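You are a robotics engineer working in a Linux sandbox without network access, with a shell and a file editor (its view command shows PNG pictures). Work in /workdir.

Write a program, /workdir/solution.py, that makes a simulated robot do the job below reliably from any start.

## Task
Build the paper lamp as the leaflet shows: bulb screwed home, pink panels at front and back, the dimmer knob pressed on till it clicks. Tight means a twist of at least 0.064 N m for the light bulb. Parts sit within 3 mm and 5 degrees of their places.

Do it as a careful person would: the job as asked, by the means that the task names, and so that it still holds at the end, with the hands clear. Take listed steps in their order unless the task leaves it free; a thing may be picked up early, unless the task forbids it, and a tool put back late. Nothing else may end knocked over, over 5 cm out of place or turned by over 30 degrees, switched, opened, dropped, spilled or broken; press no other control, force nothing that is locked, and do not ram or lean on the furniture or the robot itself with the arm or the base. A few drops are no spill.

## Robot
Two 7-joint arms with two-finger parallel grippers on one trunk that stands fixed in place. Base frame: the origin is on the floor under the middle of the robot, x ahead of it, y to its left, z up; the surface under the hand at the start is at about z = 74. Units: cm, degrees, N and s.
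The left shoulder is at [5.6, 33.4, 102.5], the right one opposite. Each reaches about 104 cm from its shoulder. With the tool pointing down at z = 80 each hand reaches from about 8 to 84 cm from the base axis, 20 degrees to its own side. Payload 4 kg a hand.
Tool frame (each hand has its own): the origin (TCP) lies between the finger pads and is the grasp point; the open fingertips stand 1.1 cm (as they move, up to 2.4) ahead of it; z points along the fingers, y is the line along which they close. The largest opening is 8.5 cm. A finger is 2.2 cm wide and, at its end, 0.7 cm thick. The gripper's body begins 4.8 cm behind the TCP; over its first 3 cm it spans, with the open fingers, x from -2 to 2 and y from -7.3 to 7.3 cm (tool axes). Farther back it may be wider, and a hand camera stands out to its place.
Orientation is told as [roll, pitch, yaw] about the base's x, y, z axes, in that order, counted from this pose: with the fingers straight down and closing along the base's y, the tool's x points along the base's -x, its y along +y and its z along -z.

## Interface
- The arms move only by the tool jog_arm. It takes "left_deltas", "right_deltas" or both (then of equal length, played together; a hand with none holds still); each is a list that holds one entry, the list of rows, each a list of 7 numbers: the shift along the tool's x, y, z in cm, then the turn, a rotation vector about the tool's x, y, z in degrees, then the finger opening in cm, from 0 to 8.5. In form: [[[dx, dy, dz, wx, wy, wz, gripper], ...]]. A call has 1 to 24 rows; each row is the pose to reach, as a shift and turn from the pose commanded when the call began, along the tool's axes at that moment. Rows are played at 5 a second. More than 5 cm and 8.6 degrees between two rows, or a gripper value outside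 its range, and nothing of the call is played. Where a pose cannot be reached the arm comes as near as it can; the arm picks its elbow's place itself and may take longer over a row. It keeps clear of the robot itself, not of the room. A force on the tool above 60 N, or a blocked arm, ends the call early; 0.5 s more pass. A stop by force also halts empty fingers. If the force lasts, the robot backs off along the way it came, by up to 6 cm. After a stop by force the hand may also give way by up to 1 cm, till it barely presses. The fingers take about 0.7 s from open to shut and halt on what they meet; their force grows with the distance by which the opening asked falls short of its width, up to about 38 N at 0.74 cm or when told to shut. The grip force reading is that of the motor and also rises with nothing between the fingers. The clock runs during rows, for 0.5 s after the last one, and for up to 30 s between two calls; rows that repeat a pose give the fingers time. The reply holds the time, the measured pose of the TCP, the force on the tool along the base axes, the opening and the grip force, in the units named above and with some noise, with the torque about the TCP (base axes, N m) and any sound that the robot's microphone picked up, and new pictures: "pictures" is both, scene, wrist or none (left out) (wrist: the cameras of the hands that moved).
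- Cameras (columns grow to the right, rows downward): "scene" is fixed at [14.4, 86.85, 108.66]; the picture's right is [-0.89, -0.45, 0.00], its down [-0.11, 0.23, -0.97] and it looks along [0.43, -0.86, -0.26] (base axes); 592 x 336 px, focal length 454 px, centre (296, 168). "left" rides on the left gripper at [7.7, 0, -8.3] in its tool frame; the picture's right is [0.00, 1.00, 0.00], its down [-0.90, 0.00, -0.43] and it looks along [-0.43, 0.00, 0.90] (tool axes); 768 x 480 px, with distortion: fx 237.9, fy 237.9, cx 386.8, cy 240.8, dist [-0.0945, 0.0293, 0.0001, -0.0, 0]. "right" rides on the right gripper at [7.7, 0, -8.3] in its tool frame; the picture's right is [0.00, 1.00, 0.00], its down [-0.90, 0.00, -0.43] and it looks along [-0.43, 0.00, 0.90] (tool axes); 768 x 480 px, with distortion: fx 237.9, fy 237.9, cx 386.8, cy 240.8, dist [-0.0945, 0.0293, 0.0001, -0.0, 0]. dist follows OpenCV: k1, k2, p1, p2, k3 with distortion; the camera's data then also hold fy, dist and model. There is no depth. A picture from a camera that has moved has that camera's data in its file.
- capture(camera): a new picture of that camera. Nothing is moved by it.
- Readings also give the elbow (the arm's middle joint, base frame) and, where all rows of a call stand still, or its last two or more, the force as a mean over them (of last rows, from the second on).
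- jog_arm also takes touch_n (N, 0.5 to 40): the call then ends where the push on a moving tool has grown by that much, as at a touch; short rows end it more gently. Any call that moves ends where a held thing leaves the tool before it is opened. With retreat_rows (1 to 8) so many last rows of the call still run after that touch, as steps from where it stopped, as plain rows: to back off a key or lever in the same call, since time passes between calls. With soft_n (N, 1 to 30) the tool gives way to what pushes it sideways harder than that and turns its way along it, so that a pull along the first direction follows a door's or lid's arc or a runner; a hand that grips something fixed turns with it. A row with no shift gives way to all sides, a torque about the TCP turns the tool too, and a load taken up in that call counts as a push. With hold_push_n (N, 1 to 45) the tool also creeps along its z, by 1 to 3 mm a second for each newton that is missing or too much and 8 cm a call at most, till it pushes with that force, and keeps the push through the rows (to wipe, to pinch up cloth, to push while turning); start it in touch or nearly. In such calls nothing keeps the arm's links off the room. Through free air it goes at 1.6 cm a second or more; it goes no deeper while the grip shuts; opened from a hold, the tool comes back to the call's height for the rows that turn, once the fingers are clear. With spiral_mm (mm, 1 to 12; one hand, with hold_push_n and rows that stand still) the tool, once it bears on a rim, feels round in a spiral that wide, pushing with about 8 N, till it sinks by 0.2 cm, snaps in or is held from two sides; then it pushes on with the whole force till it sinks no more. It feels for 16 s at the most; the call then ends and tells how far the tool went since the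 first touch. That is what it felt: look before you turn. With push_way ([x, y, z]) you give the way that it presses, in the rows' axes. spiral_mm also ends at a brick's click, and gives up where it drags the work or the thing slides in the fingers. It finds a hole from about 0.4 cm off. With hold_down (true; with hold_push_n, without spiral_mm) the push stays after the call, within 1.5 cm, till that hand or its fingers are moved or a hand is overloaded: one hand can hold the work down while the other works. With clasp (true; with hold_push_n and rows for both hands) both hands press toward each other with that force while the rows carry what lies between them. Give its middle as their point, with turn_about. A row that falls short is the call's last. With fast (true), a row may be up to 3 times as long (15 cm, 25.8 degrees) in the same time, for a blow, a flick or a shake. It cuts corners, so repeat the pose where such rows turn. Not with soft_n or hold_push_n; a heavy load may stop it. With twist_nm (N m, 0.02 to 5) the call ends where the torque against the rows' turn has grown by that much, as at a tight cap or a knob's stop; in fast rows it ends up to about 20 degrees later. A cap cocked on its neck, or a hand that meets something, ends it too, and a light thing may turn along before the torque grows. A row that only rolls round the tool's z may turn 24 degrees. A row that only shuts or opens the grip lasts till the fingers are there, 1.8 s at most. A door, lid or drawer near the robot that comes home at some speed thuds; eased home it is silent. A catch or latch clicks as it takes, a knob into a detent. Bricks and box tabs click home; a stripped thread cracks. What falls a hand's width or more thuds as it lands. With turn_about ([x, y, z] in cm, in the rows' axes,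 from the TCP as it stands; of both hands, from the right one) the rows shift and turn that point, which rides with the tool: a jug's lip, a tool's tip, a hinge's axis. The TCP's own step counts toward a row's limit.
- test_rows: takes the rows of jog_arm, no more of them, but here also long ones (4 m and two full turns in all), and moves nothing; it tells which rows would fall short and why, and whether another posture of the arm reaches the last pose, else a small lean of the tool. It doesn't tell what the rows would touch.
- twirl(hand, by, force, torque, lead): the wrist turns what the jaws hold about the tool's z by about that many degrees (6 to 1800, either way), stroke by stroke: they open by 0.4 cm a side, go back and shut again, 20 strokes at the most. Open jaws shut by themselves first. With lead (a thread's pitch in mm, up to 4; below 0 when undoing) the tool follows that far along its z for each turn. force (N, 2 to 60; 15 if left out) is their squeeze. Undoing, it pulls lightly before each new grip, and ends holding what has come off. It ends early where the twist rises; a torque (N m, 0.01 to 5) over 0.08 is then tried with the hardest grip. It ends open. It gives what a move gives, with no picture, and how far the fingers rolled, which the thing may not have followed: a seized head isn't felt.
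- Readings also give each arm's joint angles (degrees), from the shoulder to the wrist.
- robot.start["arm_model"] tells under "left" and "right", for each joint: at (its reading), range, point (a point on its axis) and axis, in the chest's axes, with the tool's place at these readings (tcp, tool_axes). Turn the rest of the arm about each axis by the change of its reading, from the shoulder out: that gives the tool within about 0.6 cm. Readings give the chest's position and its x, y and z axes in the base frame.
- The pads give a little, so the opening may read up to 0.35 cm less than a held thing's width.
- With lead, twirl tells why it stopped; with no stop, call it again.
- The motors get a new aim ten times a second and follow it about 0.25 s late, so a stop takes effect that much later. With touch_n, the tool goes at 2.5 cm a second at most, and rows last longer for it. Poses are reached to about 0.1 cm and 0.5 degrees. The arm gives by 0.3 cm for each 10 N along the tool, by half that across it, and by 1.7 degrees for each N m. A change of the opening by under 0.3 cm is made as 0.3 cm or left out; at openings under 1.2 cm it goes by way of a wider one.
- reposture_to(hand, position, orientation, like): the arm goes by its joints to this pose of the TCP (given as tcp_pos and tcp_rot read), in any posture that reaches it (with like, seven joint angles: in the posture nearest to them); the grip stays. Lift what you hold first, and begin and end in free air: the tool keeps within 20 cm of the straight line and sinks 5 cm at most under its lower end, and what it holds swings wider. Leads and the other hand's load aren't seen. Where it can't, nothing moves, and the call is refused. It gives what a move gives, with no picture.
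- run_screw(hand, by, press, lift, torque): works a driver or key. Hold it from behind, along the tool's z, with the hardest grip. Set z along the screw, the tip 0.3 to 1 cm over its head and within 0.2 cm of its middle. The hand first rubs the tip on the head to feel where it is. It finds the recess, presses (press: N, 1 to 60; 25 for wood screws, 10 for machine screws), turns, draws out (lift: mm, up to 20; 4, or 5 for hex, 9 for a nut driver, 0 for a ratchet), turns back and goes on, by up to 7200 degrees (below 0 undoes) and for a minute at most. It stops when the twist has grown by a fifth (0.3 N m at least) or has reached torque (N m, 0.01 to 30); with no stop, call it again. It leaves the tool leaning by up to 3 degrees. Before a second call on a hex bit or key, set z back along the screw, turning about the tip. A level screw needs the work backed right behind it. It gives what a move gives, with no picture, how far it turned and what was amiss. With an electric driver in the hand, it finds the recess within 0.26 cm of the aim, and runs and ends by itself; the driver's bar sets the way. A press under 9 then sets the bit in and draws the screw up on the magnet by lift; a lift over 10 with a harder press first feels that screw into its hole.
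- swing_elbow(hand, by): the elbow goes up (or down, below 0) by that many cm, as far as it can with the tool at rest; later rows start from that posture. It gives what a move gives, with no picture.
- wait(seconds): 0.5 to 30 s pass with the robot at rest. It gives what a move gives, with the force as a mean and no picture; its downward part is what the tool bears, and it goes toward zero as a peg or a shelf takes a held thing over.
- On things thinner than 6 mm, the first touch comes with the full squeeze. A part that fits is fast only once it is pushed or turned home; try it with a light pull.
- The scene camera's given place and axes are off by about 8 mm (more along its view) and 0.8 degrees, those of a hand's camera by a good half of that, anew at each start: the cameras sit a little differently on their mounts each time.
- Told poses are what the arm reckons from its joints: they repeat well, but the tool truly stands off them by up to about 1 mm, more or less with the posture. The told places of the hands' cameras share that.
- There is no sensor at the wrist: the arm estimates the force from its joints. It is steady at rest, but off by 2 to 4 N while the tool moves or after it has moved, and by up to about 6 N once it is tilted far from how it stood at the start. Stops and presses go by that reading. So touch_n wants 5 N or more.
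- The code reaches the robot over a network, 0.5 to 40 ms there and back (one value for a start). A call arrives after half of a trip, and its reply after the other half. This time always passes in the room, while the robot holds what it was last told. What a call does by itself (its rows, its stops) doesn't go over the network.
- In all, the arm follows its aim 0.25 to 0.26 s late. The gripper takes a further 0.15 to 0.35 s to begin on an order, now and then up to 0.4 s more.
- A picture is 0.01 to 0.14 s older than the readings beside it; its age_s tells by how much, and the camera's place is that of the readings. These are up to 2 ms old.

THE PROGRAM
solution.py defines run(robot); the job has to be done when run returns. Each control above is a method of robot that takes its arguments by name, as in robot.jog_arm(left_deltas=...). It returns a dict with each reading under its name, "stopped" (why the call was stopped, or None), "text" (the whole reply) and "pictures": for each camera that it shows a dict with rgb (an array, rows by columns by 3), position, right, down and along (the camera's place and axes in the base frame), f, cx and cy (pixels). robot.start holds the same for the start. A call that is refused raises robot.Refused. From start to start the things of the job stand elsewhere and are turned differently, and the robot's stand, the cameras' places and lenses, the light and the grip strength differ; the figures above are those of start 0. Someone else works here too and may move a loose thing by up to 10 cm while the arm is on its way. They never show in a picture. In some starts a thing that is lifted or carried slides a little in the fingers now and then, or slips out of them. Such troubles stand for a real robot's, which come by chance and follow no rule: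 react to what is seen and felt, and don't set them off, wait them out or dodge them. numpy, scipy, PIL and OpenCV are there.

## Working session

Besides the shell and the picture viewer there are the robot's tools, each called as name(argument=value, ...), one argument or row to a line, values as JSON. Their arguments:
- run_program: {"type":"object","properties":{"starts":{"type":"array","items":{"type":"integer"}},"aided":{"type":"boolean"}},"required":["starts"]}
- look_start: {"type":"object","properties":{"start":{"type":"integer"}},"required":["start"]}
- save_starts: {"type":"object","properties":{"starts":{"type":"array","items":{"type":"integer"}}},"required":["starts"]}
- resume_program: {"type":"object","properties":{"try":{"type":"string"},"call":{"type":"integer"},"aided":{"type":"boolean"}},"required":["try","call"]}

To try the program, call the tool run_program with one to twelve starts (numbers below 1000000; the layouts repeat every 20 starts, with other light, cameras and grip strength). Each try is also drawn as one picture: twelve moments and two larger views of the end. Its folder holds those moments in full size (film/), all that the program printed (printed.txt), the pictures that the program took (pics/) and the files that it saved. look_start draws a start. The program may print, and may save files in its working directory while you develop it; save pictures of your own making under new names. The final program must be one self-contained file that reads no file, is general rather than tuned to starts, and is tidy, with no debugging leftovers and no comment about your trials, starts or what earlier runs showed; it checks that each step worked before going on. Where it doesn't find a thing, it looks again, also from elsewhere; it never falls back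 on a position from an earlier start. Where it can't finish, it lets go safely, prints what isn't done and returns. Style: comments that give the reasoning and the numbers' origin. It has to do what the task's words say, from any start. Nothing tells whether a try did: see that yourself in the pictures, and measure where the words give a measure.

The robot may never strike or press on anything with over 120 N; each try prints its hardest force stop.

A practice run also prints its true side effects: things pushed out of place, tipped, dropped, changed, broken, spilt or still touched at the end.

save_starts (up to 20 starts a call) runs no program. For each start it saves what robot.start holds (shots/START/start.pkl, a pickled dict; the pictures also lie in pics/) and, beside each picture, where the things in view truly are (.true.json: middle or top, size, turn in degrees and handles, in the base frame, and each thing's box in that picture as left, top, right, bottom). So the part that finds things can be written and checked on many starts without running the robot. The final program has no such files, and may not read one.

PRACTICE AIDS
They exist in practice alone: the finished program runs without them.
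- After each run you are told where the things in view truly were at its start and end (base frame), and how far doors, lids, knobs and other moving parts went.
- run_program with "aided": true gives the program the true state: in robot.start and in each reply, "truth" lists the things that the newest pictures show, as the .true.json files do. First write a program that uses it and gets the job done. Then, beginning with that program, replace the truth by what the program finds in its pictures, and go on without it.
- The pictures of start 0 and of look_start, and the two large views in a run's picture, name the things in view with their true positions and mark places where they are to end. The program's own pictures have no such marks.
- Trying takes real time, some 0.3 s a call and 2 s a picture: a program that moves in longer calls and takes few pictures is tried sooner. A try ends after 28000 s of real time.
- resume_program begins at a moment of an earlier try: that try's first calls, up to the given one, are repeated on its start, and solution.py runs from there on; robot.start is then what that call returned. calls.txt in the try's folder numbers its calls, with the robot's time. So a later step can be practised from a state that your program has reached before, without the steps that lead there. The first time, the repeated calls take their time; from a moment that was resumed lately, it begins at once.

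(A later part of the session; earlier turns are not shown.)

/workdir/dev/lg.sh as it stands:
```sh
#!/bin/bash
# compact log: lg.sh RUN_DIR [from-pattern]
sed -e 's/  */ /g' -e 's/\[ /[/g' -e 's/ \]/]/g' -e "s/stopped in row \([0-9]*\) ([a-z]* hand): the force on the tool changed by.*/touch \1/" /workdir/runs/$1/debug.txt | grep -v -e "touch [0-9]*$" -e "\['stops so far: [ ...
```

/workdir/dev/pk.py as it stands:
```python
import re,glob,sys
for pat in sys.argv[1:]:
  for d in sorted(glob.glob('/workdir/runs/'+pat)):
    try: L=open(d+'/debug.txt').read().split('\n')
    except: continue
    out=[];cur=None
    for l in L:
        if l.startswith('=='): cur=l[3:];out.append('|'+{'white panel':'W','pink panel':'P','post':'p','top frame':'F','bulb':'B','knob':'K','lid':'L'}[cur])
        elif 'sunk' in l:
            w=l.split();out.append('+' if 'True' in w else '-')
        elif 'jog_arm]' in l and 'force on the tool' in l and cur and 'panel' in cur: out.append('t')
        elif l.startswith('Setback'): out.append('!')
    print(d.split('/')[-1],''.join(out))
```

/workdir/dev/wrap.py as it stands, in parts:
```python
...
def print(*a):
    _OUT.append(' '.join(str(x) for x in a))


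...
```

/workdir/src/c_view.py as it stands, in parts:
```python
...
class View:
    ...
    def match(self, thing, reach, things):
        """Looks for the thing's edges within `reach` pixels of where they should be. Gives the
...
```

run_program(
  starts=[201,204,207,208,214,218,211,200,205,212,217,216],
  aided=true,
)

```text
start 201: the program ran to its end; ended at 892 s after 696 calls; force stops 0; side effects: none; picture: runs/026_start201/film.png
truly, at the start (base frame, cm): grooved post middle [59.2, 33.3, 83.2], turned -80.0 degrees; grooved post middle [60.1, 28.2, 83.2], turned -80.0 degrees; grooved post middle [61.0, 23.1, 83.2], turned -80.0 degrees; grooved post middle [61.9, 17.9, 83.2], turned -80.0 degrees; pink lamp panel middle [60.0, -29.8, 81.5], turned -30.0 degrees; white lamp panel middle [57.5, -34.1, 81.5], turned -30.0 degrees; pink lamp panel middle [55.2, -38.0, 81.5], turned -30.0 degrees; white lamp panel middle [52.6, -42.4, 81.5], turned -30.0 degrees; top frame middle [33.9, 19.9, 74.6], turned -72.0 degrees; lamp lid middle [40.4, 38.8, 75.6], turned 24.0 degrees; light bulb middle [50.1, 9.1, 75.4], turned -134.0 degrees; dimmer knob middle [33.5, -18.1, 74.8], turned 54.0 degrees; lamp plinth middle [45.9, -5.0, 76.2], turned -90.0 degrees; lamp leaflet middle [80.3, -1.1, 87.3], turned -95.0 degrees; post holder middle [61.0, 23.0, 75.1], turned -80.0 degrees; panel holder middle [56.3, -36.1, 75.3], turned -120.0 degrees
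truly, at the end (base frame, cm): grooved post middle [42.8, 0.3, 83.6], turned -90.0 degrees; grooved post middle [42.8, -10.2, 83.6], turned 0.0 degrees; grooved post middle [53.2, 0.2, 83.6], turned -1.0 degrees; grooved post middle [53.2, -10.2, 83.6], turned 0.0 degrees; pink lamp panel middle [42.8, -4.9, 83.5], turned 89.0 degrees; white lamp panel middle [48.0, -10.2, 83.5], turned -1.0 degrees; top frame middle [48.0, -5.0, 91.2], turned 0.0 degrees; lamp lid middle [48.0, -5.0, 92.8], turned 180.0 degrees; dimmer knob middle [38.8, -4.9, 77.5], turned -35.0 degrees; panel holder middle [56.2, -36.1, 75.3], turned -121.0 degrees; post holder middle [61.0, 23.0, 75.1], turned -80.0 degrees; lamp plinth middle [46.0, -5.0, 76.2], turned -90.0 degrees
The lamp is built.
calls 696 pictures 128 real 1176 cpu 55

start 204: the program ran to its end; ended at 965 s after 749 calls; force stops 0; side effects: none; picture: runs/026_start204/film.png
truly, at the start (base frame, cm): grooved post middle [67.4, 28.9, 83.2], turned -89.0 degrees; grooved post middle [67.5, 23.7, 83.2], turned -89.0 degrees; grooved post middle [67.7, 18.5, 83.2], turned -89.0 degrees; grooved post middle [67.8, 13.3, 83.2], turned -89.0 degrees; pink lamp panel middle [60.9, -20.6, 81.5], turned -6.0 degrees; white lamp panel middle [60.4, -25.6, 81.5], turned -6.0 degrees; pink lamp panel middle [59.9, -30.1, 81.5], turned -6.0 degrees; white lamp panel middle [59.3, -35.1, 81.5], turned -6.0 degrees; top frame middle [41.1, 13.8, 74.6], turned -12.0 degrees; lamp lid middle [45.6, 36.8, 75.6], turned -148.0 degrees; light bulb middle [56.5, 10.1, 75.4], turned -171.0 degrees; dimmer knob middle [47.7, -20.6, 74.8], turned -152.0 degrees; post holder middle [67.7, 18.4, 75.1],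 turned -89.0 degrees; lamp plinth middle [50.9, -5.0, 76.2], turned -90.0 degrees; panel holder middle [60.1, -27.9, 75.3], turned -96.0 degrees
truly, at the end (base frame, cm): grooved post middle [47.7, 0.2, 83.6], turned -89.0 degrees; grooved post middle [47.8, -10.2, 83.6], turned 0.0 degrees; grooved post middle [58.1, 0.3, 83.6], turned 1.0 degrees; grooved post middle [58.2, -10.1, 83.6], turned -180.0 degrees; pink lamp panel middle [47.8, -4.9, 83.5], turned 90.0 degrees; white lamp panel middle [53.0, -10.1, 83.5], turned 0.0 degrees; top frame middle [53.0, -5.0, 91.2], turned 90.0 degrees; lamp lid middle [53.0, -5.0, 92.7], turned -90.0 degrees; dimmer knob middle [43.7, -5.0, 77.5], turned 164.0 degrees; panel holder middle [60.1, -27.9, 75.3], turned -97.0 degrees; post holder middle [67.7, 18.4, 75.1], turned -89.0 degrees; lamp plinth middle [50.9, -5.0, 76.2], turned -90.0 degrees
Setback: the bulb slipped out of the fingers.
The lamp is built.
calls 749 pictures 136 real 1291 cpu 73

start 207: the program ran to its end; ended at 1129 s after 888 calls; force stops 0; side effects: none; picture: runs/026_start207/film.png
truly, at the start (base frame, cm): grooved post middle [60.6, 33.0, 83.2], turned -89.0 degrees; grooved post middle [60.7, 27.8, 83.2], turned -89.0 degrees; grooved post middle [60.7, 22.6, 83.2], turned -89.0 degrees; grooved post middle [60.8, 17.4, 83.2], turned -89.0 degrees; pink lamp panel middle [50.3, -24.0, 81.5], turned 15.0 degrees; white lamp panel middle [51.7, -28.9, 81.5], turned 15.0 degrees; pink lamp panel middle [52.9, -33.3, 81.5], turned 15.0 degrees; white lamp panel middle [54.2, -38.1, 81.5], turned 15.0 degrees; top frame middle [40.5, 20.9, 74.6], turned 168.0 degrees; lamp lid middle [40.5, 40.4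, 75.6], turned 10.0 degrees; light bulb middle [51.9, 20.3, 75.4], turned -145.0 degrees; dimmer knob middle [39.9, -19.6, 74.8], turned -92.0 degrees; lamp plinth middle [50.9, 0.0, 76.2], turned -90.0 degrees; post holder middle [60.7, 22.5, 75.1], turned -89.0 degrees; panel holder middle [52.3, -31.1, 75.3], turned -75.0 degrees
truly, at the end (base frame, cm): grooved post middle [47.7, 5.2, 83.6], turned -90.0 degrees; grooved post middle [47.8, -5.2, 83.6], turned 0.0 degrees; grooved post middle [58.1, 5.3, 83.6], turned 0.0 degrees; grooved post middle [58.2, -5.1, 83.6], turned -180.0 degrees; pink lamp panel middle [47.7, 0.0, 83.5], turned 90.0 degrees; white lamp panel middle [53.0, -5.1, 83.5], turned 0.0 degrees; top frame middle [53.0, 0.1, 91.2], turned -90.0 degrees; lamp lid middle [53.0, 0.0, 92.8], turned -180.0 degrees; dimmer knob middle [43.7, 0.0, 77.5], turned 178.0 degrees; panel holder middle [52.2, -31.0, 75.3], turned -74.0 degrees; post holder middle [60.7, 22.5, 75.1], turned -89.0 degrees
Setback: the post slipped out of the fingers.
Setback: the post slipped out of the fingers.
The lamp is built.
calls 888 pictures 154 real 1412 cpu 91

start 208: the program ran to its end; ended at 897 s after 666 calls; force stops 0; side effects: none; picture: runs/026_start208/film.png
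truly, at the start (base frame, cm): grooved post middle [56.1, 33.4, 83.2], turned -79.0 degrees; grooved post middle [57.1, 28.3, 83.2], turned -79.0 degrees; grooved post middle [58.2, 23.2, 83.2], turned -79.0 degrees; grooved post middle [59.2, 18.1, 83.2], turned -79.0 degrees; pink lamp panel middle [57.5, -22.0, 81.5], turned 7.0 degrees; white lamp panel middle [58.1, -26.9, 81.5], turned 7.0 degrees; pink lamp panel middle [58.7, -31.5, 81.5], turned 7.0 degrees; white lamp panel middle [59.4, -36.4, 81.5], turned 7.0 degrees; top frame middle [31.4, 24.0, 74.6], turned -24.0 degrees; lamp lid middle [32.0, 40.9, 75.6], turned -57.0 degrees; light bulb middle [46.1, 16.3, 75.4], turned -131.0 degrees; dimmer knob middle [38.8, -17.9, 74.8], turned -170.0 degrees; lamp plinth middle [45.9, 0.0, 76.2], turned -90.0 degrees; post holder middle [58.2, 23.1, 75.1], turned -79.0 degrees; panel holder middle [58.4, -29.2, 75.3], turned -83.0 degrees; beige kit box middle [81.9, 52.0, 77.5], turned -87.0 degrees
truly, at the end (base frame, cm): grooved post middle [42.7, 5.2, 83.6], turned -90.0 degrees; grooved post middle [42.7, -5.2, 83.6], turned 0.0 degrees; grooved post middle [53.1, 5.2, 83.6], turned 1.0 degrees; grooved post middle [53.1, -5.2, 83.6], turned 0.0 degrees; white lamp panel middle [47.9, -5.2, 83.5], turned 0.0 degrees; pink lamp panel middle [42.8, 0.0, 83.5], turned 90.0 degrees; top frame middle [48.0, 0.0, 91.2], turned -180.0 degrees; lamp lid middle [48.0, 0.0, 92.7], turned 90.0 degrees; dimmer knob middle [38.7, 0.0, 77.5], turned 100.0 degrees; panel holder middle [58.4, -29.4, 75.3], turned -82.0 degrees; post holder middle [58.2, 23.1, 75.1], turned -79.0 degrees
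The lamp is built.
calls 666 pictures 128 real 1181 cpu 52

start 214: the program ran to its end; ended at 906 s after 709 calls; force stops 0; side effects: none; picture: runs/026_start214/film.png
truly, at the start (base frame, cm): grooved post middle [70.4, 38.3, 83.2], turned -94.0 degrees; grooved post middle [70.1, 33.1, 83.2], turned -94.0 degrees; grooved post middle [69.7, 27.9, 83.2], turned -94.0 degrees; grooved post middle [69.4, 22.7, 83.2], turned -94.0 degrees; pink lamp panel middle [65.8, -24.1, 81.5], turned -16.0 degrees; white lamp panel middle [64.4, -28.9, 81.5], turned -16.0 degrees; pink lamp panel middle [63.1, -33.3, 81.5], turned -16.0 degrees; white lamp panel middle [61.7, -38.1, 81.5], turned -16.0 degrees; top frame middle [43.8, 17.3, 74.6], turned 101.0 degrees; lamp lid middle [55.0, 34.8, 75.6], turned 176.0 degrees; light bulb middle [56.3, 13.2, 75.4], turned -167.0 degrees; dimmer knob middle [44.5, -15.8, 74.8], turned -85.0 degrees; lamp plinth middle [55.9, 0.0, 76.2], turned -90.0 degrees; panel holder middle [63.7, -31.1, 75.3], turned -106.0 degrees; lamp leaflet middle [87.0, -1.8, 87.3], turned -93.0 degrees; post holder middle [69.7, 27.8, 75.1], turned -94.0 degrees
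truly, at the end (base frame, cm): grooved post middle [52.6, 5.2, 83.6], turned -89.0 degrees; grooved post middle [52.7, -5.2, 83.6], turned 0.0 degrees; grooved post middle [63.0, 5.3, 83.6], turned 0.0 degrees; grooved post middle [63.1, -5.1, 83.6], turned 1.0 degrees; pink lamp panel middle [52.7, 0.0, 83.5], turned 90.0 degrees; white lamp panel middle [57.8, 5.2, 83.5], turned 1.0 degrees; top frame middle [57.9, 0.0, 91.2], turned -180.0 degrees; lamp lid middle [57.8, 0.0, 92.8], turned -179.0 degrees; dimmer knob middle [48.6, 0.0, 77.5], turned -129.0 degrees; panel holder middle [63.7, -30.8, 75.3], turned -106.0 degrees; post holder middle [69.7, 27.8, 75.1], turned -94.0 degrees
The lamp is built.
calls 709 pictures 128 real 1200 cpu 57

start 218: the program ran to its end; ended at 934 s after 723 calls; force stops 0; side effects: none; picture: runs/026_start218/film.png
truly, at the start (base frame, cm): grooved post middle [65.8, 35.2, 83.2], turned -82.0 degrees; grooved post middle [66.6, 30.0, 83.2], turned -82.0 degrees; grooved post middle [67.3, 24.9, 83.2], turned -82.0 degrees; grooved post middle [68.1, 19.8, 83.2], turned -82.0 degrees; pink lamp panel middle [61.6, -19.6, 81.5], turned 15.0 degrees; white lamp panel middle [62.9, -24.4, 81.5], turned 15.0 degrees; pink lamp panel middle [64.1, -28.8, 81.5], turned 15.0 degrees; white lamp panel middle [65.4, -33.6, 81.5], turned 15.0 degrees; top frame middle [46.8, 22.3, 74.6], turned -144.0 degrees; lamp lid middle [41.2, 43.1, 75.6], turned -136.0 degrees; light bulb middle [59.3, 20.7, 75.4], turned 126.0 degrees; dimmer knob middle [42.0, -13.9, 74.8], turned 17.0 degrees; lamp plinth middle [55.9, 0.0, 76.2], turned -90.0 degrees; post holder middle [67.3, 24.8, 75.1], turned -82.0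 degrees; panel holder middle [63.5, -26.6, 75.3], turned -75.0 degrees
truly, at the end (base frame, cm): grooved post middle [52.7, 5.2, 83.6], turned -90.0 degrees; grooved post middle [52.6, -5.2, 83.6], turned 0.0 degrees; grooved post middle [63.0, 5.2, 83.6], turned 0.0 degrees; grooved post middle [63.0, -5.2, 83.6], turned 0.0 degrees; white lamp panel middle [57.9, -5.2, 83.5], turned 0.0 degrees; pink lamp panel middle [52.7, 0.0, 83.5], turned 90.0 degrees; top frame middle [57.9, 0.0, 91.2], turned -90.0 degrees; lamp lid middle [57.8, 0.1, 92.8], turned 89.0 degrees; dimmer knob middle [48.6, 0.0, 77.5], turned -73.0 degrees; panel holder middle [63.4, -26.5, 75.3], turned -76.0 degrees; post holder middle [67.3, 24.8, 75.1], turned -82.0 degrees
The lamp is built.
calls 723 pictures 134 real 1215 cpu 53

start 211: the program ran to its end; ended at 1162 s after 934 calls; force stops 0; side effects: none; picture: runs/026_start211/film.png
truly, at the start (base frame, cm): grooved post middle [67.7, 31.3, 83.2], turned -80.0 degrees; grooved post middle [68.6, 26.2, 83.2], turned -80.0 degrees; grooved post middle [69.5, 21.1, 83.2], turned -80.0 degrees; grooved post middle [70.4, 15.9, 83.2], turned -80.0 degrees; pink lamp panel middle [64.9, -23.0, 81.5], turned 7.0 degrees; white lamp panel middle [65.5, -27.9, 81.5], turned 7.0 degrees; pink lamp panel middle [66.1, -32.5, 81.5], turned 7.0 degrees; white lamp panel middle [66.8, -37.4, 81.5], turned 7.0 degrees; top frame middle [49.1, 9.9, 74.6], turned 100.0 degrees; lamp lid middle [44.8, 24.6, 75.6], turned -6.0 degrees; light bulb middle [69.7, 3.4, 75.4], turned -168.0 degrees; dimmer knob middle [43.7, -21.4, 74.8], turned -168.0 degrees; lamp plinth middle [55.9, -10.0, 76.2], turned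 -90.0 degrees; panel holder middle [65.8, -30.2, 75.3], turned -83.0 degrees; post holder middle [69.5, 21.0, 75.1], turned -80.0 degrees; lamp leaflet middle [89.9, -15.1, 87.3], turned -89.0 degrees
truly, at the end (base frame, cm): grooved post middle [52.7, -4.8, 83.6], turned -91.0 degrees; grooved post middle [52.7, -15.2, 83.6], turned 0.0 degrees; grooved post middle [63.1, -4.8, 83.6], turned 0.0 degrees; grooved post middle [63.1, -15.2, 83.6], turned 0.0 degrees; pink lamp panel middle [52.6, -10.1, 83.5], turned 90.0 degrees; white lamp panel middle [57.8, -15.2, 83.5], turned 0.0 degrees; top frame middle [57.9, -10.1, 91.2], turned 90.0 degrees; lamp lid middle [57.9, -10.1, 92.7], turned -90.0 degrees; dimmer knob middle [48.7, -10.0, 77.5], turned 148.0 degrees; panel holder middle [65.8, -30.0, 75.3], turned -85.0 degrees; post holder middle [69.5, 21.0, 75.1], turned -80.0 degrees; lamp plinth middle [55.9, -10.0, 76.2], turned -90.0 degrees
Setback: the post holder is not where it was.
Setback: the pink panel slipped out of the fingers.
The lamp is built.
calls 934 pictures 164 real 1496 cpu 82

start 200: the program ran to its end; ended at 1011 s after 796 calls; force stops 0; side effects: none; picture: runs/026_start200/film.png
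truly, at the start (base frame, cm): grooved post middle [70.1, 30.5, 83.2], turned -92.0 degrees; grooved post middle [69.9, 25.3, 83.2], turned -92.0 degrees; grooved post middle [69.7, 20.1, 83.2], turned -92.0 degrees; grooved post middle [69.5, 14.9, 83.2], turned -92.0 degrees; pink lamp panel middle [64.8, -29.5, 81.5], turned -7.0 degrees; white lamp panel middle [64.2, -34.5, 81.5], turned -7.0 degrees; pink lamp panel middle [63.6, -39.0, 81.5], turned -7.0 degrees; white lamp panel middle [62.9, -44.0, 81.5], turned -7.0 degrees; top frame middle [44.3, 16.4, 74.6], turned 113.0 degrees; lamp lid middle [45.6, 38.5, 75.6], turned -13.0 degrees; light bulb middle [57.0, 11.5, 75.4], turned -174.0 degrees; dimmer knob middle [61.0, -22.2, 74.8], turned -132.0 degrees; lamp plinth middle [55.9, -5.0, 76.2], turned -90.0 degrees; post holder middle [69.7, 20.0, 75.1], turned -92.0 degrees
truly, at the end (base frame, cm): grooved post middle [52.7, 0.1, 83.6], turned -90.0 degrees; grooved post middle [52.7, -10.3, 83.6], turned -1.0 degrees; grooved post middle [63.0, 0.1, 83.6], turned 0.0 degrees; grooved post middle [63.1, -10.3, 83.6], turned 1.0 degrees; pink lamp panel middle [52.6, -5.0, 83.5], turned 90.0 degrees; white lamp panel middle [57.9, -10.3, 83.5], turned 0.0 degrees; top frame middle [57.8, -5.1, 91.2], turned 180.0 degrees; lamp lid middle [57.9, -5.1, 92.8], turned 180.0 degrees; dimmer knob middle [48.7, -5.1, 77.5], turned -178.0 degrees; panel holder middle [63.8, -36.8, 75.3], turned -98.0 degrees; post holder middle [69.7, 20.0, 75.1], turned -92.0 degrees; lamp plinth middle [55.9, -5.1, 76.2], turned -90.0 degrees
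The lamp is built.
calls 796 pictures 142 real 1361 cpu 79

start 205: the program ran to its end; ended at 881 s after 689 calls; force stops 0; side effects: none; picture: runs/026_start205/film.png
truly, at the start (base frame, cm): grooved post middle [66.8, 27.2, 83.2], turned -94.0 degrees; grooved post middle [66.5, 22.0, 83.2], turned -94.0 degrees; grooved post middle [66.1, 16.8, 83.2], turned -94.0 degrees; grooved post middle [65.8, 11.6, 83.2], turned -94.0 degrees; pink lamp panel middle [53.9, -26.6, 81.5], turned 10.0 degrees; white lamp panel middle [54.7, -31.5, 81.5], turned 10.0 degrees; pink lamp panel middle [55.5, -36.0, 81.5], turned 10.0 degrees; white lamp panel middle [56.4, -41.0, 81.5], turned 10.0 degrees; top frame middle [43.7, 13.7, 74.6], turned -121.0 degrees; lamp lid middle [55.1, 38.9, 75.6], turned -112.0 degrees; light bulb middle [65.4, 6.0, 77.7], turned -94.0 degrees; dimmer knob middle [42.7, -24.1, 74.8], turned 112.0 degrees; lamp plinth middle [50.9, -10.0, 76.2], turned -90.0 degrees; panel holder middle [55.1, -33.8, 75.3], turned -80.0 degrees; lamp leaflet middle [77.6, -22.0, 87.3], turned -82.0 degrees; post holder middle [66.1, 16.7, 75.1], turned -94.0 degrees
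truly, at the end (base frame, cm): grooved post middle [47.7, -4.8, 83.6], turned -90.0 degrees; grooved post middle [47.7, -15.2, 83.6], turned 0.0 degrees; grooved post middle [58.1, -4.8, 83.6], turned 0.0 degrees; grooved post middle [58.0, -15.2, 83.6], turned -180.0 degrees; pink lamp panel middle [47.7, -10.0, 83.5], turned 90.0 degrees; white lamp panel middle [52.9, -15.2, 83.5], turned 0.0 degrees; top frame middle [52.8, -10.0, 91.2], turned -90.0 degrees; lamp lid middle [52.9, -10.0, 92.7], turned 90.0 degrees; dimmer knob middle [43.7, -10.0, 77.5], turned 23.0 degrees; panel holder middle [55.1, -33.9, 75.3], turned -80.0 degrees; lamp plinth middle [50.9, -10.0, 76.2], turned -90.0 degrees; lamp leaflet middle [77.6, -22.0, 87.3], turned -82.0 degrees; post holder middle [66.1, 16.7, 75.1], turned -94.0 degrees
The lamp is built.
calls 689 pictures 128 real 1193 cpu 57

start 212: the program ran to its end; ended at 970 s after 764 calls; force stops 0; side effects: none; picture: runs/026_start212/film.png
truly, at the start (base frame, cm): grooved post middle [64.3, 31.9, 83.2], turned -92.0 degrees; grooved post middle [64.1, 26.7, 83.2], turned -92.0 degrees; grooved post middle [63.9, 21.5, 83.2], turned -92.0 degrees; grooved post middle [63.7, 16.3, 83.2], turned -92.0 degrees; pink lamp panel middle [58.4, -25.0, 81.5], turned 16.0 degrees; white lamp panel middle [59.8, -29.8, 81.5], turned 16.0 degrees; pink lamp panel middle [61.0, -34.2, 81.5], turned 16.0 degrees; white lamp panel middle [62.4, -39.0, 81.5], turned 16.0 degrees; top frame middle [44.7, 14.2, 74.6], turned -96.0 degrees; lamp lid middle [44.0, 36.4, 75.6], turned -19.0 degrees; light bulb middle [59.5, 6.1, 75.4], turned -97.0 degrees; dimmer knob middle [32.9, -13.4, 74.8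], turned -153.0 degrees; lamp plinth middle [50.9, -5.0, 76.2], turned -90.0 degrees; post holder middle [63.9, 21.4, 75.1], turned -92.0 degrees; panel holder middle [60.4, -32.0, 75.3], turned -74.0 degrees
truly, at the end (base frame, cm): grooved post middle [47.7, 0.2, 83.6], turned -90.0 degrees; grooved post middle [47.7, -10.2, 83.6], turned 0.0 degrees; grooved post middle [58.1, 0.2, 83.6], turned 0.0 degrees; grooved post middle [58.1, -10.2, 83.6], turned 0.0 degrees; pink lamp panel middle [47.6, -5.0, 83.5], turned 90.0 degrees; white lamp panel middle [52.9, -10.2, 83.5], turned 0.0 degrees; top frame middle [52.9, -5.0, 91.2], turned 0.0 degrees; lamp lid middle [52.9, -5.0, 92.7], turned 180.0 degrees; dimmer knob middle [43.7, -5.0, 77.5], turned 118.0 degrees; panel holder middle [60.4, -32.1, 75.3], turned -74.0 degrees; post holder middle [63.9, 21.4, 75.1], turned -92.0 degrees; lamp plinth middle [50.9, -5.0, 76.2], turned -90.0 degrees
The lamp is built.
calls 764 pictures 135 real 1285 cpu 73

start 217: the program ran to its end; ended at 916 s after 711 calls; force stops 0; side effects: none; picture: runs/026_start217/film.png
truly, at the start (base frame, cm): grooved post middle [56.6, 30.7, 83.2], turned -85.0 degrees; grooved post middle [57.0, 25.5, 83.2], turned -85.0 degrees; grooved post middle [57.4, 20.3, 83.2], turned -85.0 degrees; grooved post middle [57.8, 15.1, 83.2], turned -85.0 degrees; pink lamp panel middle [60.2, -26.1, 81.5], turned 8.0 degrees; white lamp panel middle [60.9, -31.0, 81.5], turned 8.0 degrees; pink lamp panel middle [61.5, -35.6, 81.5], turned 8.0 degrees; white lamp panel middle [62.2, -40.5, 81.5], turned 8.0 degrees; top frame middle [37.9, 10.2, 74.6], turned -103.0 degrees; lamp lid middle [70.2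, 17.5, 75.6], turned 130.0 degrees; light bulb middle [53.2, 2.1, 75.4], turned -45.0 degrees; dimmer knob middle [35.6, -27.4, 74.8], turned 62.0 degrees; lamp plinth middle [50.9, -10.0, 76.2], turned -90.0 degrees; panel holder middle [61.2, -33.3, 75.3], turned -82.0 degrees; post holder middle [57.4, 20.2, 75.1], turned -85.0 degrees; lamp leaflet middle [83.8, -18.3, 87.3], turned -94.0 degrees
truly, at the end (base frame, cm): grooved post middle [47.7, -4.8, 83.6], turned -90.0 degrees; grooved post middle [47.7, -15.2, 83.6], turned -180.0 degrees; grooved post middle [58.1, -4.8, 83.6], turned 0.0 degrees; grooved post middle [58.1, -15.2, 83.6], turned -180.0 degrees; pink lamp panel middle [47.7, -10.1, 83.5], turned 90.0 degrees; white lamp panel middle [52.9, -15.2, 83.5], turned 0.0 degrees; top frame middle [52.9, -10.0, 91.2], turned 90.0 degrees; lamp lid middle [52.9, -10.0, 92.8], turned 90.0 degrees; dimmer knob middle [43.7, -10.0, 77.5], turned -31.0 degrees; panel holder middle [61.2, -33.4, 75.3], turned -82.0 degrees; post holder middle [57.4, 20.2, 75.1], turned -85.0 degrees; lamp plinth middle [50.9, -10.0, 76.2], turned -90.0 degrees
The lamp is built.
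calls 711 pictures 128 real 1213 cpu 59

start 216: the program ran to its end; ended at 909 s after 715 calls; force stops 0; side effects: none; picture: runs/026_start216/film.png
truly, at the start (base frame, cm): grooved post middle [68.0, 24.8, 83.2], turned -94.0 degrees; grooved post middle [67.6, 19.6, 83.2], turned -94.0 degrees; grooved post middle [67.3, 14.4, 83.2], turned -94.0 degrees; grooved post middle [66.9, 9.2, 83.2], turned -94.0 degrees; pink lamp panel middle [60.7, -20.6, 81.5], turned -3.0 degrees; white lamp panel middle [60.4, -25.6, 81.5], turned -3.0 degrees; pink lamp panel middle [60.1, -30.1, 81.5], turned -3.0 degrees; white lamp panel middle [59.8, -35.1, 81.5], turned -3.0 degrees; top frame middle [41.1, 21.6, 74.6], turned -156.0 degrees; lamp lid middle [48.7, 43.4, 75.6], turned 157.0 degrees; light bulb middle [56.8, 13.9, 75.4], turned -40.0 degrees; dimmer knob middle [33.9, -14.4, 74.8], turned 146.0 degrees; post holder middle [67.3, 14.3, 75.1], turned -94.0 degrees; lamp plinth middle [50.9, 0.0, 76.2], turned -90.0 degrees; panel holder middle [60.2, -27.9, 75.3], turned -93.0 degrees
truly, at the end (base frame, cm): grooved post middle [47.7, 5.2, 83.6], turned -89.0 degrees; grooved post middle [47.7, -5.2, 83.6], turned 0.0 degrees; grooved post middle [58.1, 5.2, 83.6], turned 0.0 degrees; grooved post middle [58.1, -5.2, 83.6], turned -180.0 degrees; white lamp panel middle [52.9, -5.2, 83.5], turned 0.0 degrees; top frame middle [52.9, 0.0, 91.2], turned -90.0 degrees; lamp lid middle [53.0, 0.0, 92.8], turned -180.0 degrees; dimmer knob middle [43.7, 0.0, 77.5], turned -125.0 degrees; panel holder middle [60.2, -27.8, 75.3], turned -93.0 degrees; post holder middle [67.3, 14.3, 75.1], turned -94.0 degrees
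The lamp is built.
calls 715 pictures 128 real 1232 cpu 60
```

```bash
cd /workdir; python3 dev/pk.py '026*'; for r in 204 207 211; do echo "--- $r"; W=220 dev/lg.sh 026_start$r | grep -v ' look ' | grep -B4 -A8 Setback; done
```

```text
026_start200 |B+|K+|p+|p-+|p+|p-+|W+|Wt+|P+|Pt+|F+|L+
026_start201 |B+|K+|p+|p+|p+|p+|Wt+|Wt+|P+|Pt+|F+|L+
026_start204 |B!+|K+|p+|p+|p+|p+|W+|Wt+|P+|Pt+|F+|L+
026_start205 |B+|K+|p+|p+|p+|p+|Wt+|Wt+|Pt+|Pt+|F+|L+
026_start207 |B+|K+|p!+|p!+|p+|p+|W+|Wt+|P+|Pt+|F+|L+
026_start208 |B+|K+|p+|p+|p+|p+|W+|Wt+|Pt+|Pt+|F+|L+
026_start211 |B+|K+|p!+|p+|p+|p+|W+|Wt+|Pt-t-t-t-t-t-t-t-t-+|P!t+|F+|L+
026_start212 |B+|K+|p+|p+|p+|p+|Wt+|Wt+|P+|Pt+|F+|L+
026_start214 |B+|K+|p+|p+|p+|p+|W+|Wt+|P+|P+|F+|L+
026_start216 |B+|K+|p+|p+|p+|p+|W+|Wt+|P+|Pt+|F+|L+
026_start217 |B+|K+|p+|p+|p+|p+|Wt+|Wt+|P+|Pt+|F+|L+
026_start218 |B+|K+|p+|p+|p+|p+|Wt+|Wt+|Ptt+|Pt+|F+|L+
--- 204
 near 0.98 [-0.06 -0.03 -0.11 0.2 0. -0.04]
 near 0.96 [-0.04 -0. -0.02 -0.19 0. 0.04]
 [73 112s jog_arm] ['stopped in row 9 (left hand): the held thing left the tool; the commanded pose is now the measured one']
 AT [57.39, 11.08, 82.76] 3.04 [59.97, -28.13, 104.13] 8.5
Setback: the bulb slipped out of the fingers.
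 among False 0.00
 stock bulb 0.39 [58.85 23.27 75.36] lean 78 views 6 [((58.8, 23.3, 75.4), 102.0, 78)]
 plan left [56.98 22.69 76.8 7.36 -23.89 17.13] [53.36 -4.15 82.84 -45.76 26.71 59.75] grasp [0.5 0.9 0.8 65.3 -113.1 32.5]
 near 1.00 [0.04 0. 0.08 0.36 0.59 0.15]
 near 0.92 [-0.01 0.03 0.06 -0.06 -0.1 -0.02]
 lamp 0.76 0.65 [52.85 -5.08 76.58 -0.02 -0.01 -0.1]
 lamp 0.76 0.99 [52.85 -5.07 76.57 -0.02 -0.02 -0.1]
 gauge 0.87 [-0.01 -0.03 0.06 -0.47 0.11 -0.62] off [0.16 0.02 3.27 0.14 0.85 0.2]
--- 207
 near 0.91 [-0.01 -0.15 -0.01 -0.12 -0.06 -0.53]
 near 0.86 [-0. -0.02 -0.01 -0.04 -0.02 0.01]
 [328 486s jog_arm] ['stopped in row 9 (left hand): the held thing left the tool; the commanded pose is now the measured one']
 AT [60.66, 17.43, 95.2] 0.99 [46.01, -37.95, 104.01] 0.0
Setback: the post slipped out of the fingers.
 among False 0.13
 among True 0.85
 stock post 0.85 [57.43 26.17 77.21] lean 90 views 6 [((57.5, 26.2, 77.2), 157.0, 90)]
 check 0.85 [-2.19 38.12 0.59 89.51 9.35 11.21]
 plan left [55.91 32.38 78.66 -50.58 -13. 102.88] [56.75 -5.13 89.99 0.24 -38.04 0.38] grasp [-1.5 -0. 13.4 -0. 142. -0.]
 lamp 0.97 0.62 [52.91 0.21 76.53 0.07 -0.03 -0.09]
 gauge 0.84 [-0.03 -0. 0.19 -0.84 -0.14 -0.01] off [0.24 0.03 5.34 0.43 0.09 0.8]
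 lamp 0.97 0.61 [52.92 0.21 76.52 0.11 -0.03 -0.03]
--
 near 0.89 [-0. 0.01 0.04 -0.12 -0.06 0.11]
 near 0.88 [-0.01 -0.04 0.01 -0.08 -0.03 0.02]
 [422 603s jog_arm] ['stopped in row 9 (left hand): the held thing left the tool; the commanded pose is now the measured one']
 AT [60.59, 22.63, 94.82] 0.0 [57.87, -16.49, 96.36] 8.51
Setback: the post slipped out of the fingers.
 among True 0.87
 stock post 0.87 [60.57 22.73 83.21] lean 0 views 6 [((60.7, 22.7, 83.2), -90.0, 0)]
 check 0.87 [2.46 17.48 -0.41 0.06 0.05 -85.91]
 plan left [60.56 22.71 89.51 0.18 -0.07 94.34] [58.17 5.24 89.88 0.11 -0.07 180.25] grasp [0. 0. 13.3 -180. 0. 0.]
 lamp 0.82 0.58 [52.82 0.07 76.5 0.14 0.04 -0.]
 gauge 0.86 [0.08 0.06 0.46 0.33 -0.16 -0.08] off [0.29 0.08 4.86 0.29 0.02 0.28]
 lamp 0.78 0.63 [52.81 0.06 76.5 0.16 -0. -0.14]
 gauge 0.82 [-0.05 -0.03 0.02 -0.2 0.19 -0.05] off [0. -0.01 2.06 0.06 -0.13 0.37]
--- 211
 press heard: snap
== post
 plan left [71.26 16.8 89.42 -24.54 -4.19 279.42] [63.09 -15.42 89.82 -0.3 -24.82 -0.66] grasp [0. 0. 13.3 0. 155. 0.]
 ! in look_at_part support 0.20
Setback: the post holder is not where it was.
 among True 0.91
 stock post 0.91 [70.4 15.92 83.16] lean 0 views 6 [((70.4, 15.9, 83.2), -80.0, 0)]
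 check 0.91 [7.31 31.24 -0.37 0.15 -0.02 -81.22]
 plan left [70.41 15.91 89.46 -24.66 -3.57 278.35] [62.88 -15.25 89.87 -0.21 -24.84 -0.43] grasp [0. 0. 13.3 0. 155. 0.]
 lamp 0.99 0.88 [57.9 -10.07 76.54 0. 0.05 -0.11]
 gauge 0.79 [-0.12 -0.05 0.13 -0.13 0.13 0.03] off [-0.15 0.03 5.22 -0.05 0.28 -0.44]
 lamp 0.95 0.89 [57.89 -10.07 76.56 0.02 -0.05 -0.13]
 gauge 0.76 [0.06 -0.01 -0. -0.04 -0.3 0.03] off [0.05 -0.03 2.02 -0.21 -0.32 -0.42]
--
 near 0.81 [0.06 0.21 -0.09 -0. 0. -0.36]
 near 0.79 [-0. -0.05 -0. 0. -0.02 0.02]
 [761 958s jog_arm] ['stopped in row 9 (right hand): the held thing left the tool; the commanded pose is now the measured one']
 AT [45.94, 37.94, 104.02] 8.51 [64.93, -22.79, 92.89] 0.0
Setback: the pink panel slipped out of the fingers.
 among True 0.83
 stock pink panel 0.83 [64.99 -22.76 81.56] lean 2 views 6 [((65.0, -22.8, 81.6), 6.0, 1)]
 check 0.83 [-12.5 -12.49 -1.98 1.29 -1.14 -84.78]
 plan right [65.03 -22.91 87.21 1.51 0.41 -175.3] [52.63 -9.95 89.23 -0.05 0.26 -90.51] grasp [0. 0. 12.6 -180. 0. 0.]
 lamp 0.59 0.86 [57.8 -10.15 76.51 -0.13 0.13 -0.5]
 gauge 0.87 [0.12 0.07 -0.05 0.18 -0.24 0.33] off [0.11 -0.01 19.44 0.26 0.11 -0.33]
 lamp 0.64 0.85 [57.84 -10.11 76.48 -0.01 0.29 -0.47]
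 gauge 0.93 [-0.27 -0.01 0.07 -0.08 0.94 -0.] off [-0.1 0.12 14.47 0.01 -0.71 -0.36]
```

```bash
cd /workdir && W=200 dev/lg.sh 026_start211 | awk '/== pink/{n++} n==1' | grep -v 'lamp 0' | cut -c1-150 | head -120
```

```text
== pink panel
 plan right [66.03 -32.27 87.17 1.69 -14.87 -173.65] [63.13 -10.17 89.15 15.08 -0.16 -90.79] grasp [0. 0. 12.6 178.5 -0. 23.5]
 look 104 right call 617 t 812.0 [66. -32.3 94.2 1.8 -14.8 -174.] q [4 34 7 81 -8 51 12] [57. -20.] elbow 137
 near 0.99 [-0.03 -0.05 0.04 0.01 -0. -0.23]
 look 105 right call 621 t 815.9 [66.1 -32.3 90.7 1.4 -14.6 -174.] q [4 36 7 84 -8 46 12] [53. -22.] elbow 136
 near 0.93 [-0.01 -0.02 0.04 0.01 -0.01 0.07]
 look 106 right call 634 t 835.4 [63.1 -10.1 108.5 15.1 -0.2 -90.9] q [10 42 -15 41 -4 93 69] [93. 61.] elbow 134
 look 107 left call 636 t 836.4 [55.1 1.2 107.2 -17.1 -47.1 60.] q [58 12 20 110 48 15 38] [46. 12.] elbow 144
 gauge 0.94 [-0.29 0.06 0.77 0.01 1.07 0.26] off [0.09 -0.23 18.58 -0.15 -1.18 -0.63]
 look 108 right call 645 t 845.3 [62.8 -9.9 104.5 13.9 -0. -90.5] q [10 41 -13 49 -5 86 70] [87. 60.] elbow 134
 look 109 left call 647 t 846.4 [55.1 1.2 107.2 -17.1 -47.1 60.] q [58 12 20 110 48 15 38] [46. 12.] elbow 144
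 gauge 0.89 [0.09 0. -0.06 0.1 -0.05 0.01] off [0.04 0.19 14.62 -0.01 -0.05 -0.14]
 peck [-0.03 0.07 14.62 -0.01 -0.05 -0.14] [1.1, 0.0, 2.5]
 sunk False 13.94 [1.7, -0.6, 2.6]
 look 110 right call 652 t 852.3 [62.8 -10. 104.4 13.9 -0. -90.5] q [10 42 -13 49 -5 86 70] [87. 60.] elbow 134
 look 111 left call 654 t 853.3 [55.1 1.2 107.2 -17.1 -47.1 60.] q [58 12 20 110 48 15 38] [46. 12.] elbow 144
 gauge 0.90 [-0.05 -0. 0.01 -0. 0.09 0.04] off [-0.01 0.09 14.56 0.05 -0.12 -0.18]
 peck [-0.02 0.09 14.56 0.05 -0.12 0.32] [1.9, -1.2, 0.2]
 sunk False 13.93 [1.0, -1.8, 1.8]
 look 112 right call 659 t 858.9 [62.9 -10. 104.5 13.9 0.1 -90.] q [10 42 -13 48 -5 86 71] [87. 61.] elbow 134
 look 113 left call 661 t 859.9 [55.1 1.2 107.2 -17.1 -47.1 60.] q [58 12 20 110 48 15 38] [46. 12.] elbow 144
 gauge 0.92 [-0. 0. -0. -0.03 -0.05 -0.02] off [-0.05 0.07 14.62 -0.01 -0.03 0.35]
 peck [0.04 0.09 14.59 -0. 0.16 -1.15] [1.2, -0.4, 1.7]
 sunk False 13.89 [1.0, -0.4, 3.9]
 look 114 right call 671 t 869.3 [62.9 -9.9 104.5 13.7 -0.2 -91.5] q [10 42 -12 48 -5 86 69] [87. 59.] elbow 134
 look 115 left call 673 t 870.4 [55.1 1.2 107.2 -17.1 -47.1 60.] q [58 12 20 110 48 15 38] [46. 12.] elbow 144
 gauge 0.92 [0. -0. 0.01 -0.01 -0.03 0.03] off [0.01 0.11 14.61 0.1 0.17 -1.18]
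 peck [-0.04 0.01 14.62 0.09 0.18 0.82] [1.1, -0.9, 2.3]
 sunk False 13.91 [0.9, -0.9, 4.0]
 look 116 right call 679 t 876.0 [62.9 -10. 104.5 13.7 0.3 -89.5] q [10 42 -13 48 -4 87 71] [88. 61.] elbow 134
 look 117 left call 681 t 877.0 [55.1 1.2 107.2 -17.1 -47.1 60.] q [58 12 20 110 48 15 38] [46. 12.] elbow 144
 gauge 0.94 [0.02 0. -0.02 0. -0.02 -0.06] off [-0.1 0.04 14.6 0.13 0.23 0.87]
 peck [-0.06 0.12 14.58 0.13 0.23 0.87] [0.1, -0.3, 1.4]
 sunk False 13.93 [1.6, 0.0, 2.7]
 look 118 right call 686 t 882.2 [62.8 -10. 104.5 13.9 0.1 -89.5] q [10 42 -13 48 -4 86 71] [87. 61.] elbow 134
 look 119 left call 688 t 883.3 [55.1 1.2 107.2 -17.1 -47.1 60.] q [58 12 20 110 48 15 38] [46. 12.] elbow 144
 gauge 0.89 [-0.01 -0. 0. 0.02 0.12 0.05] off [0.02 0.12 14.61 -0. -0.07 0.81]
 peck [0.01 0.02 14.66 0.09 -0.08 -0.46] [2.1, 0.0, 2.6]
 sunk False 13.88 [2.2, -1.8, 2.6]
 look 120 right call 698 t 892.9 [63. -10. 104.5 13.9 -0.1 -90.8] q [10 42 -13 48 -4 86 70] [87. 60.] elbow 134
 look 121 left call 700 t 893.9 [55.1 1.2 107.2 -17.1 -47.1 60.] q [58 12 20 110 48 15 38] [46. 12.] elbow 144
 gauge 0.90 [0.01 0. -0.01 -0.04 -0.1 -0.06] off [-0.03 -0.07 14.66 -0.02 0.01 -0.47]
 peck [-0.05 0.2 14.67 -0.02 0.01 0.03] [1.0, -0.3, 2.2]
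 sunk False 13.94 [-0.2, 0.3, 3.8]
 look 122 right call 705 t 899.1 [62.8 -10. 104.5 13.8 0. -90.4] q [10 42 -13 48 -4 86 70] [87. 60.] elbow 134
 look 123 left call 707 t 900.2 [55.1 1.2 107.2 -17.1 -47.1 60.] q [58 12 20 110 48 15 38] [46. 12.] elbow 144
 gauge 0.93 [-0.04 0.01 0.01 0.04 0.09 0.06] off [-0.03 0.19 14.59 0.11 0.03 -0.01]
 peck [0.01 0.06 14.58 0.11 0.03 1.49] [0.8, 0.7, 0.3]
 sunk False 13.91 [-0.1, 0.3, 2.0]
 look 124 right call 716 t 907.8 [62.9 -9.9 104.5 13.9 0.4 -88.9] q [10 42 -14 47 -4 87 72] [88. 62.] elbow 134
 look 125 left call 718 t 908.9 [55.1 1.2 107.2 -17.1 -47.1 60.] q [58 12 20 110 48 15 38] [46. 12.] elbow 144
 gauge 0.91 [0.07 -0.01 -0.04 -0.03 -0.05 0.] off [0.04 0.06 14.59 0.01 0.02 1.46]
 peck [-0.01 0.07 14.62 0.11 0.11 -1.51] [-0.2, 0.2, 1.5]
 sunk False 13.94 [-1.8, 0.0, 3.4]
 look 126 right call 723 t 913.9 [62.9 -9.9 104.5 13.8 -0.3 -91.9] q [10 42 -13 49 -4 86 69] [87. 58.] elbow 134
 look 127 left call 725 t 914.9 [55.1 1.2 107.2 -17.1 -47.1 60.] q [58 12 20 110 48 15 38] [46. 12.] elbow 144
 gauge 0.94 [-0.01 -0. 0.02 -0.07 -0.1 0.] off [-0.02 0.05 14.58 0.05 0.14 -1.59]
 peck [-0.01 -0.09 14.58 0.05 0.14 -0.09] [0.6, -1.9, 1.0]
 look 128 right call 733 t 923.0 [63.1 -9.9 102.9 13.8 0.1 -90.4] q [10 42 -13 50 -4 84 70] [85. 60.] elbow 134
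 look 129 left call 735 t 924.1 [55.1 1.2 107.2 -17.1 -47.1 60.] q [58 12 20 110 48 15 38] [46. 12.] elbow 144
 gauge 0.90 [-0. 0. -0.03 0.13 0.08 -0.03] off [0.05 -0.06 13.03 0.13 0.1 -0.04]
 sunk True -0.04 [1.0, -1.3, 6.2]
 look 130 right call 742 t 937.9 [63.1 -9.9 96.6 13.9 0.1 -90.4] q [9 44 -14 59 -4 74 72] [75. 60.] elbow 133
 look 131 left call 744 t 939.0 [55.1 1.2 107.2 -17.1 -47.1 60.] q [58 12 20 110 48 15 38] [46. 12.] elbow 144
 check 1.00 [-0. -0.01 -0.01 0.17 0.19 -0.26]
```

```bash
cd /workdir && cat > tmp/q2.py <<'EOF'
import glob,re,numpy as np,sys
np.set_printoptions(precision=2,suppress=True,linewidth=200)
V=lambda s:np.array(s.split(),float)
rows=[]
for f in sorted(glob.glob('runs/02[1246]*/debug.txt')):
    k=-1;cur=None;pk=None
    for l in open(f):
        if l.startswith('=='):
            cur=l[3:].strip();k+= 'panel' in cur
        if not cur or 'panel' not in cur: continue
        m=re.match(r'\s*lamp .*\[([^\]]*)\]',l)
        if m: lamp=V(m.group(1))
        m=re.match(r'\s*peck \[([^\]]*)\]',l)
        if m:
            o=V(m.group(1));t=np.radians(lamp[3:5])*14.6
            d=np.array([t[1],-t[0]])   # top's shift in base
            dy=d[1] if k<2 else -d[0]
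            pk=[k,o[1],o[1]+dy,o[5]];deep=[np.nan]*3
        m=re.match(r'\s*gauge .*off \[([^\]]*)\]',l)
        if m and pk:
            o=V(m.group(1));t=np.radians(lamp[3:5])*13;d=np.array([t[1],-t[0]]);dy=d[1] if k<2 else -d[0]
            deep=[o[1],o[1]+dy,o[5]]
        if 'sunk' in l and pk:
            rows.append((f.split('/')[1],*pk,'True' in l,*deep));pk=None
A=np.array([r[1:] for r in rows],float)
for k in range(4):
    B=A[(A[:,0]==k)&(A[:,4]==1)]
    print(k,len(B),'peck tilt/vert',B[:,1:3].mean(0),B[:,1:3].std(0),'deep',np.nanmean(B[:,5:],0),np.nanstd(B[:,5:],0),'min/max tilt',B[:,1].min(),B[:,1].max())
for r in rows:
    if not r[5]: print(r[0],np.array(r[1:],float))
EOF
python3 tmp/q2.py
```

```text
0 39 peck tilt/vert [0.01 0.  ] [0.04 0.03] deep [ 0.01 -0.    0.02] [0.04 0.04 0.22] min/max tilt -0.11 0.09
1 39 peck tilt/vert [ 0. -0.] [0.05 0.04] deep [0.01 0.01 0.05] [0.04 0.04 0.17] min/max tilt -0.13 0.1
2 39 peck tilt/vert [-0.01 -0.  ] [0.05 0.04] deep [-0.03 -0.01  0.  ] [0.04 0.04 0.23] min/max tilt -0.2 0.08
3 39 peck tilt/vert [ 0.02 -0.  ] [0.04 0.03] deep [ 0.02  0.01 -0.04] [0.04 0.04 0.22] min/max tilt -0.09 0.11
021_start159 [ 1.   -0.09 -0.05  0.2   0.     nan   nan   nan]
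024_start180 [ 3.    0.21  0.14 -0.01  0.     nan   nan   nan]
024_start187 [ 2.    0.05  0.03 -0.26  0.     nan   nan   nan]
026_start211 [ 2.    0.07 -0.   -0.14  0.     nan   nan   nan]
026_start211 [2.   0.09 0.03 0.32 0.    nan  nan  nan]
026_start211 [ 2.    0.09  0.03 -1.15  0.     nan   nan   nan]
026_start211 [ 2.    0.01 -0.05  0.82  0.     nan   nan   nan]
026_start211 [2.   0.12 0.07 0.87 0.    nan  nan  nan]
026_start211 [ 2.    0.02 -0.03 -0.46  0.     nan   nan   nan]
026_start211 [2.   0.2  0.14 0.03 0.    nan  nan  nan]
026_start211 [2.   0.06 0.02 1.49 0.    nan  nan  nan]
026_start211 [ 2.    0.07  0.01 -1.51  0.     nan   nan   nan]
```

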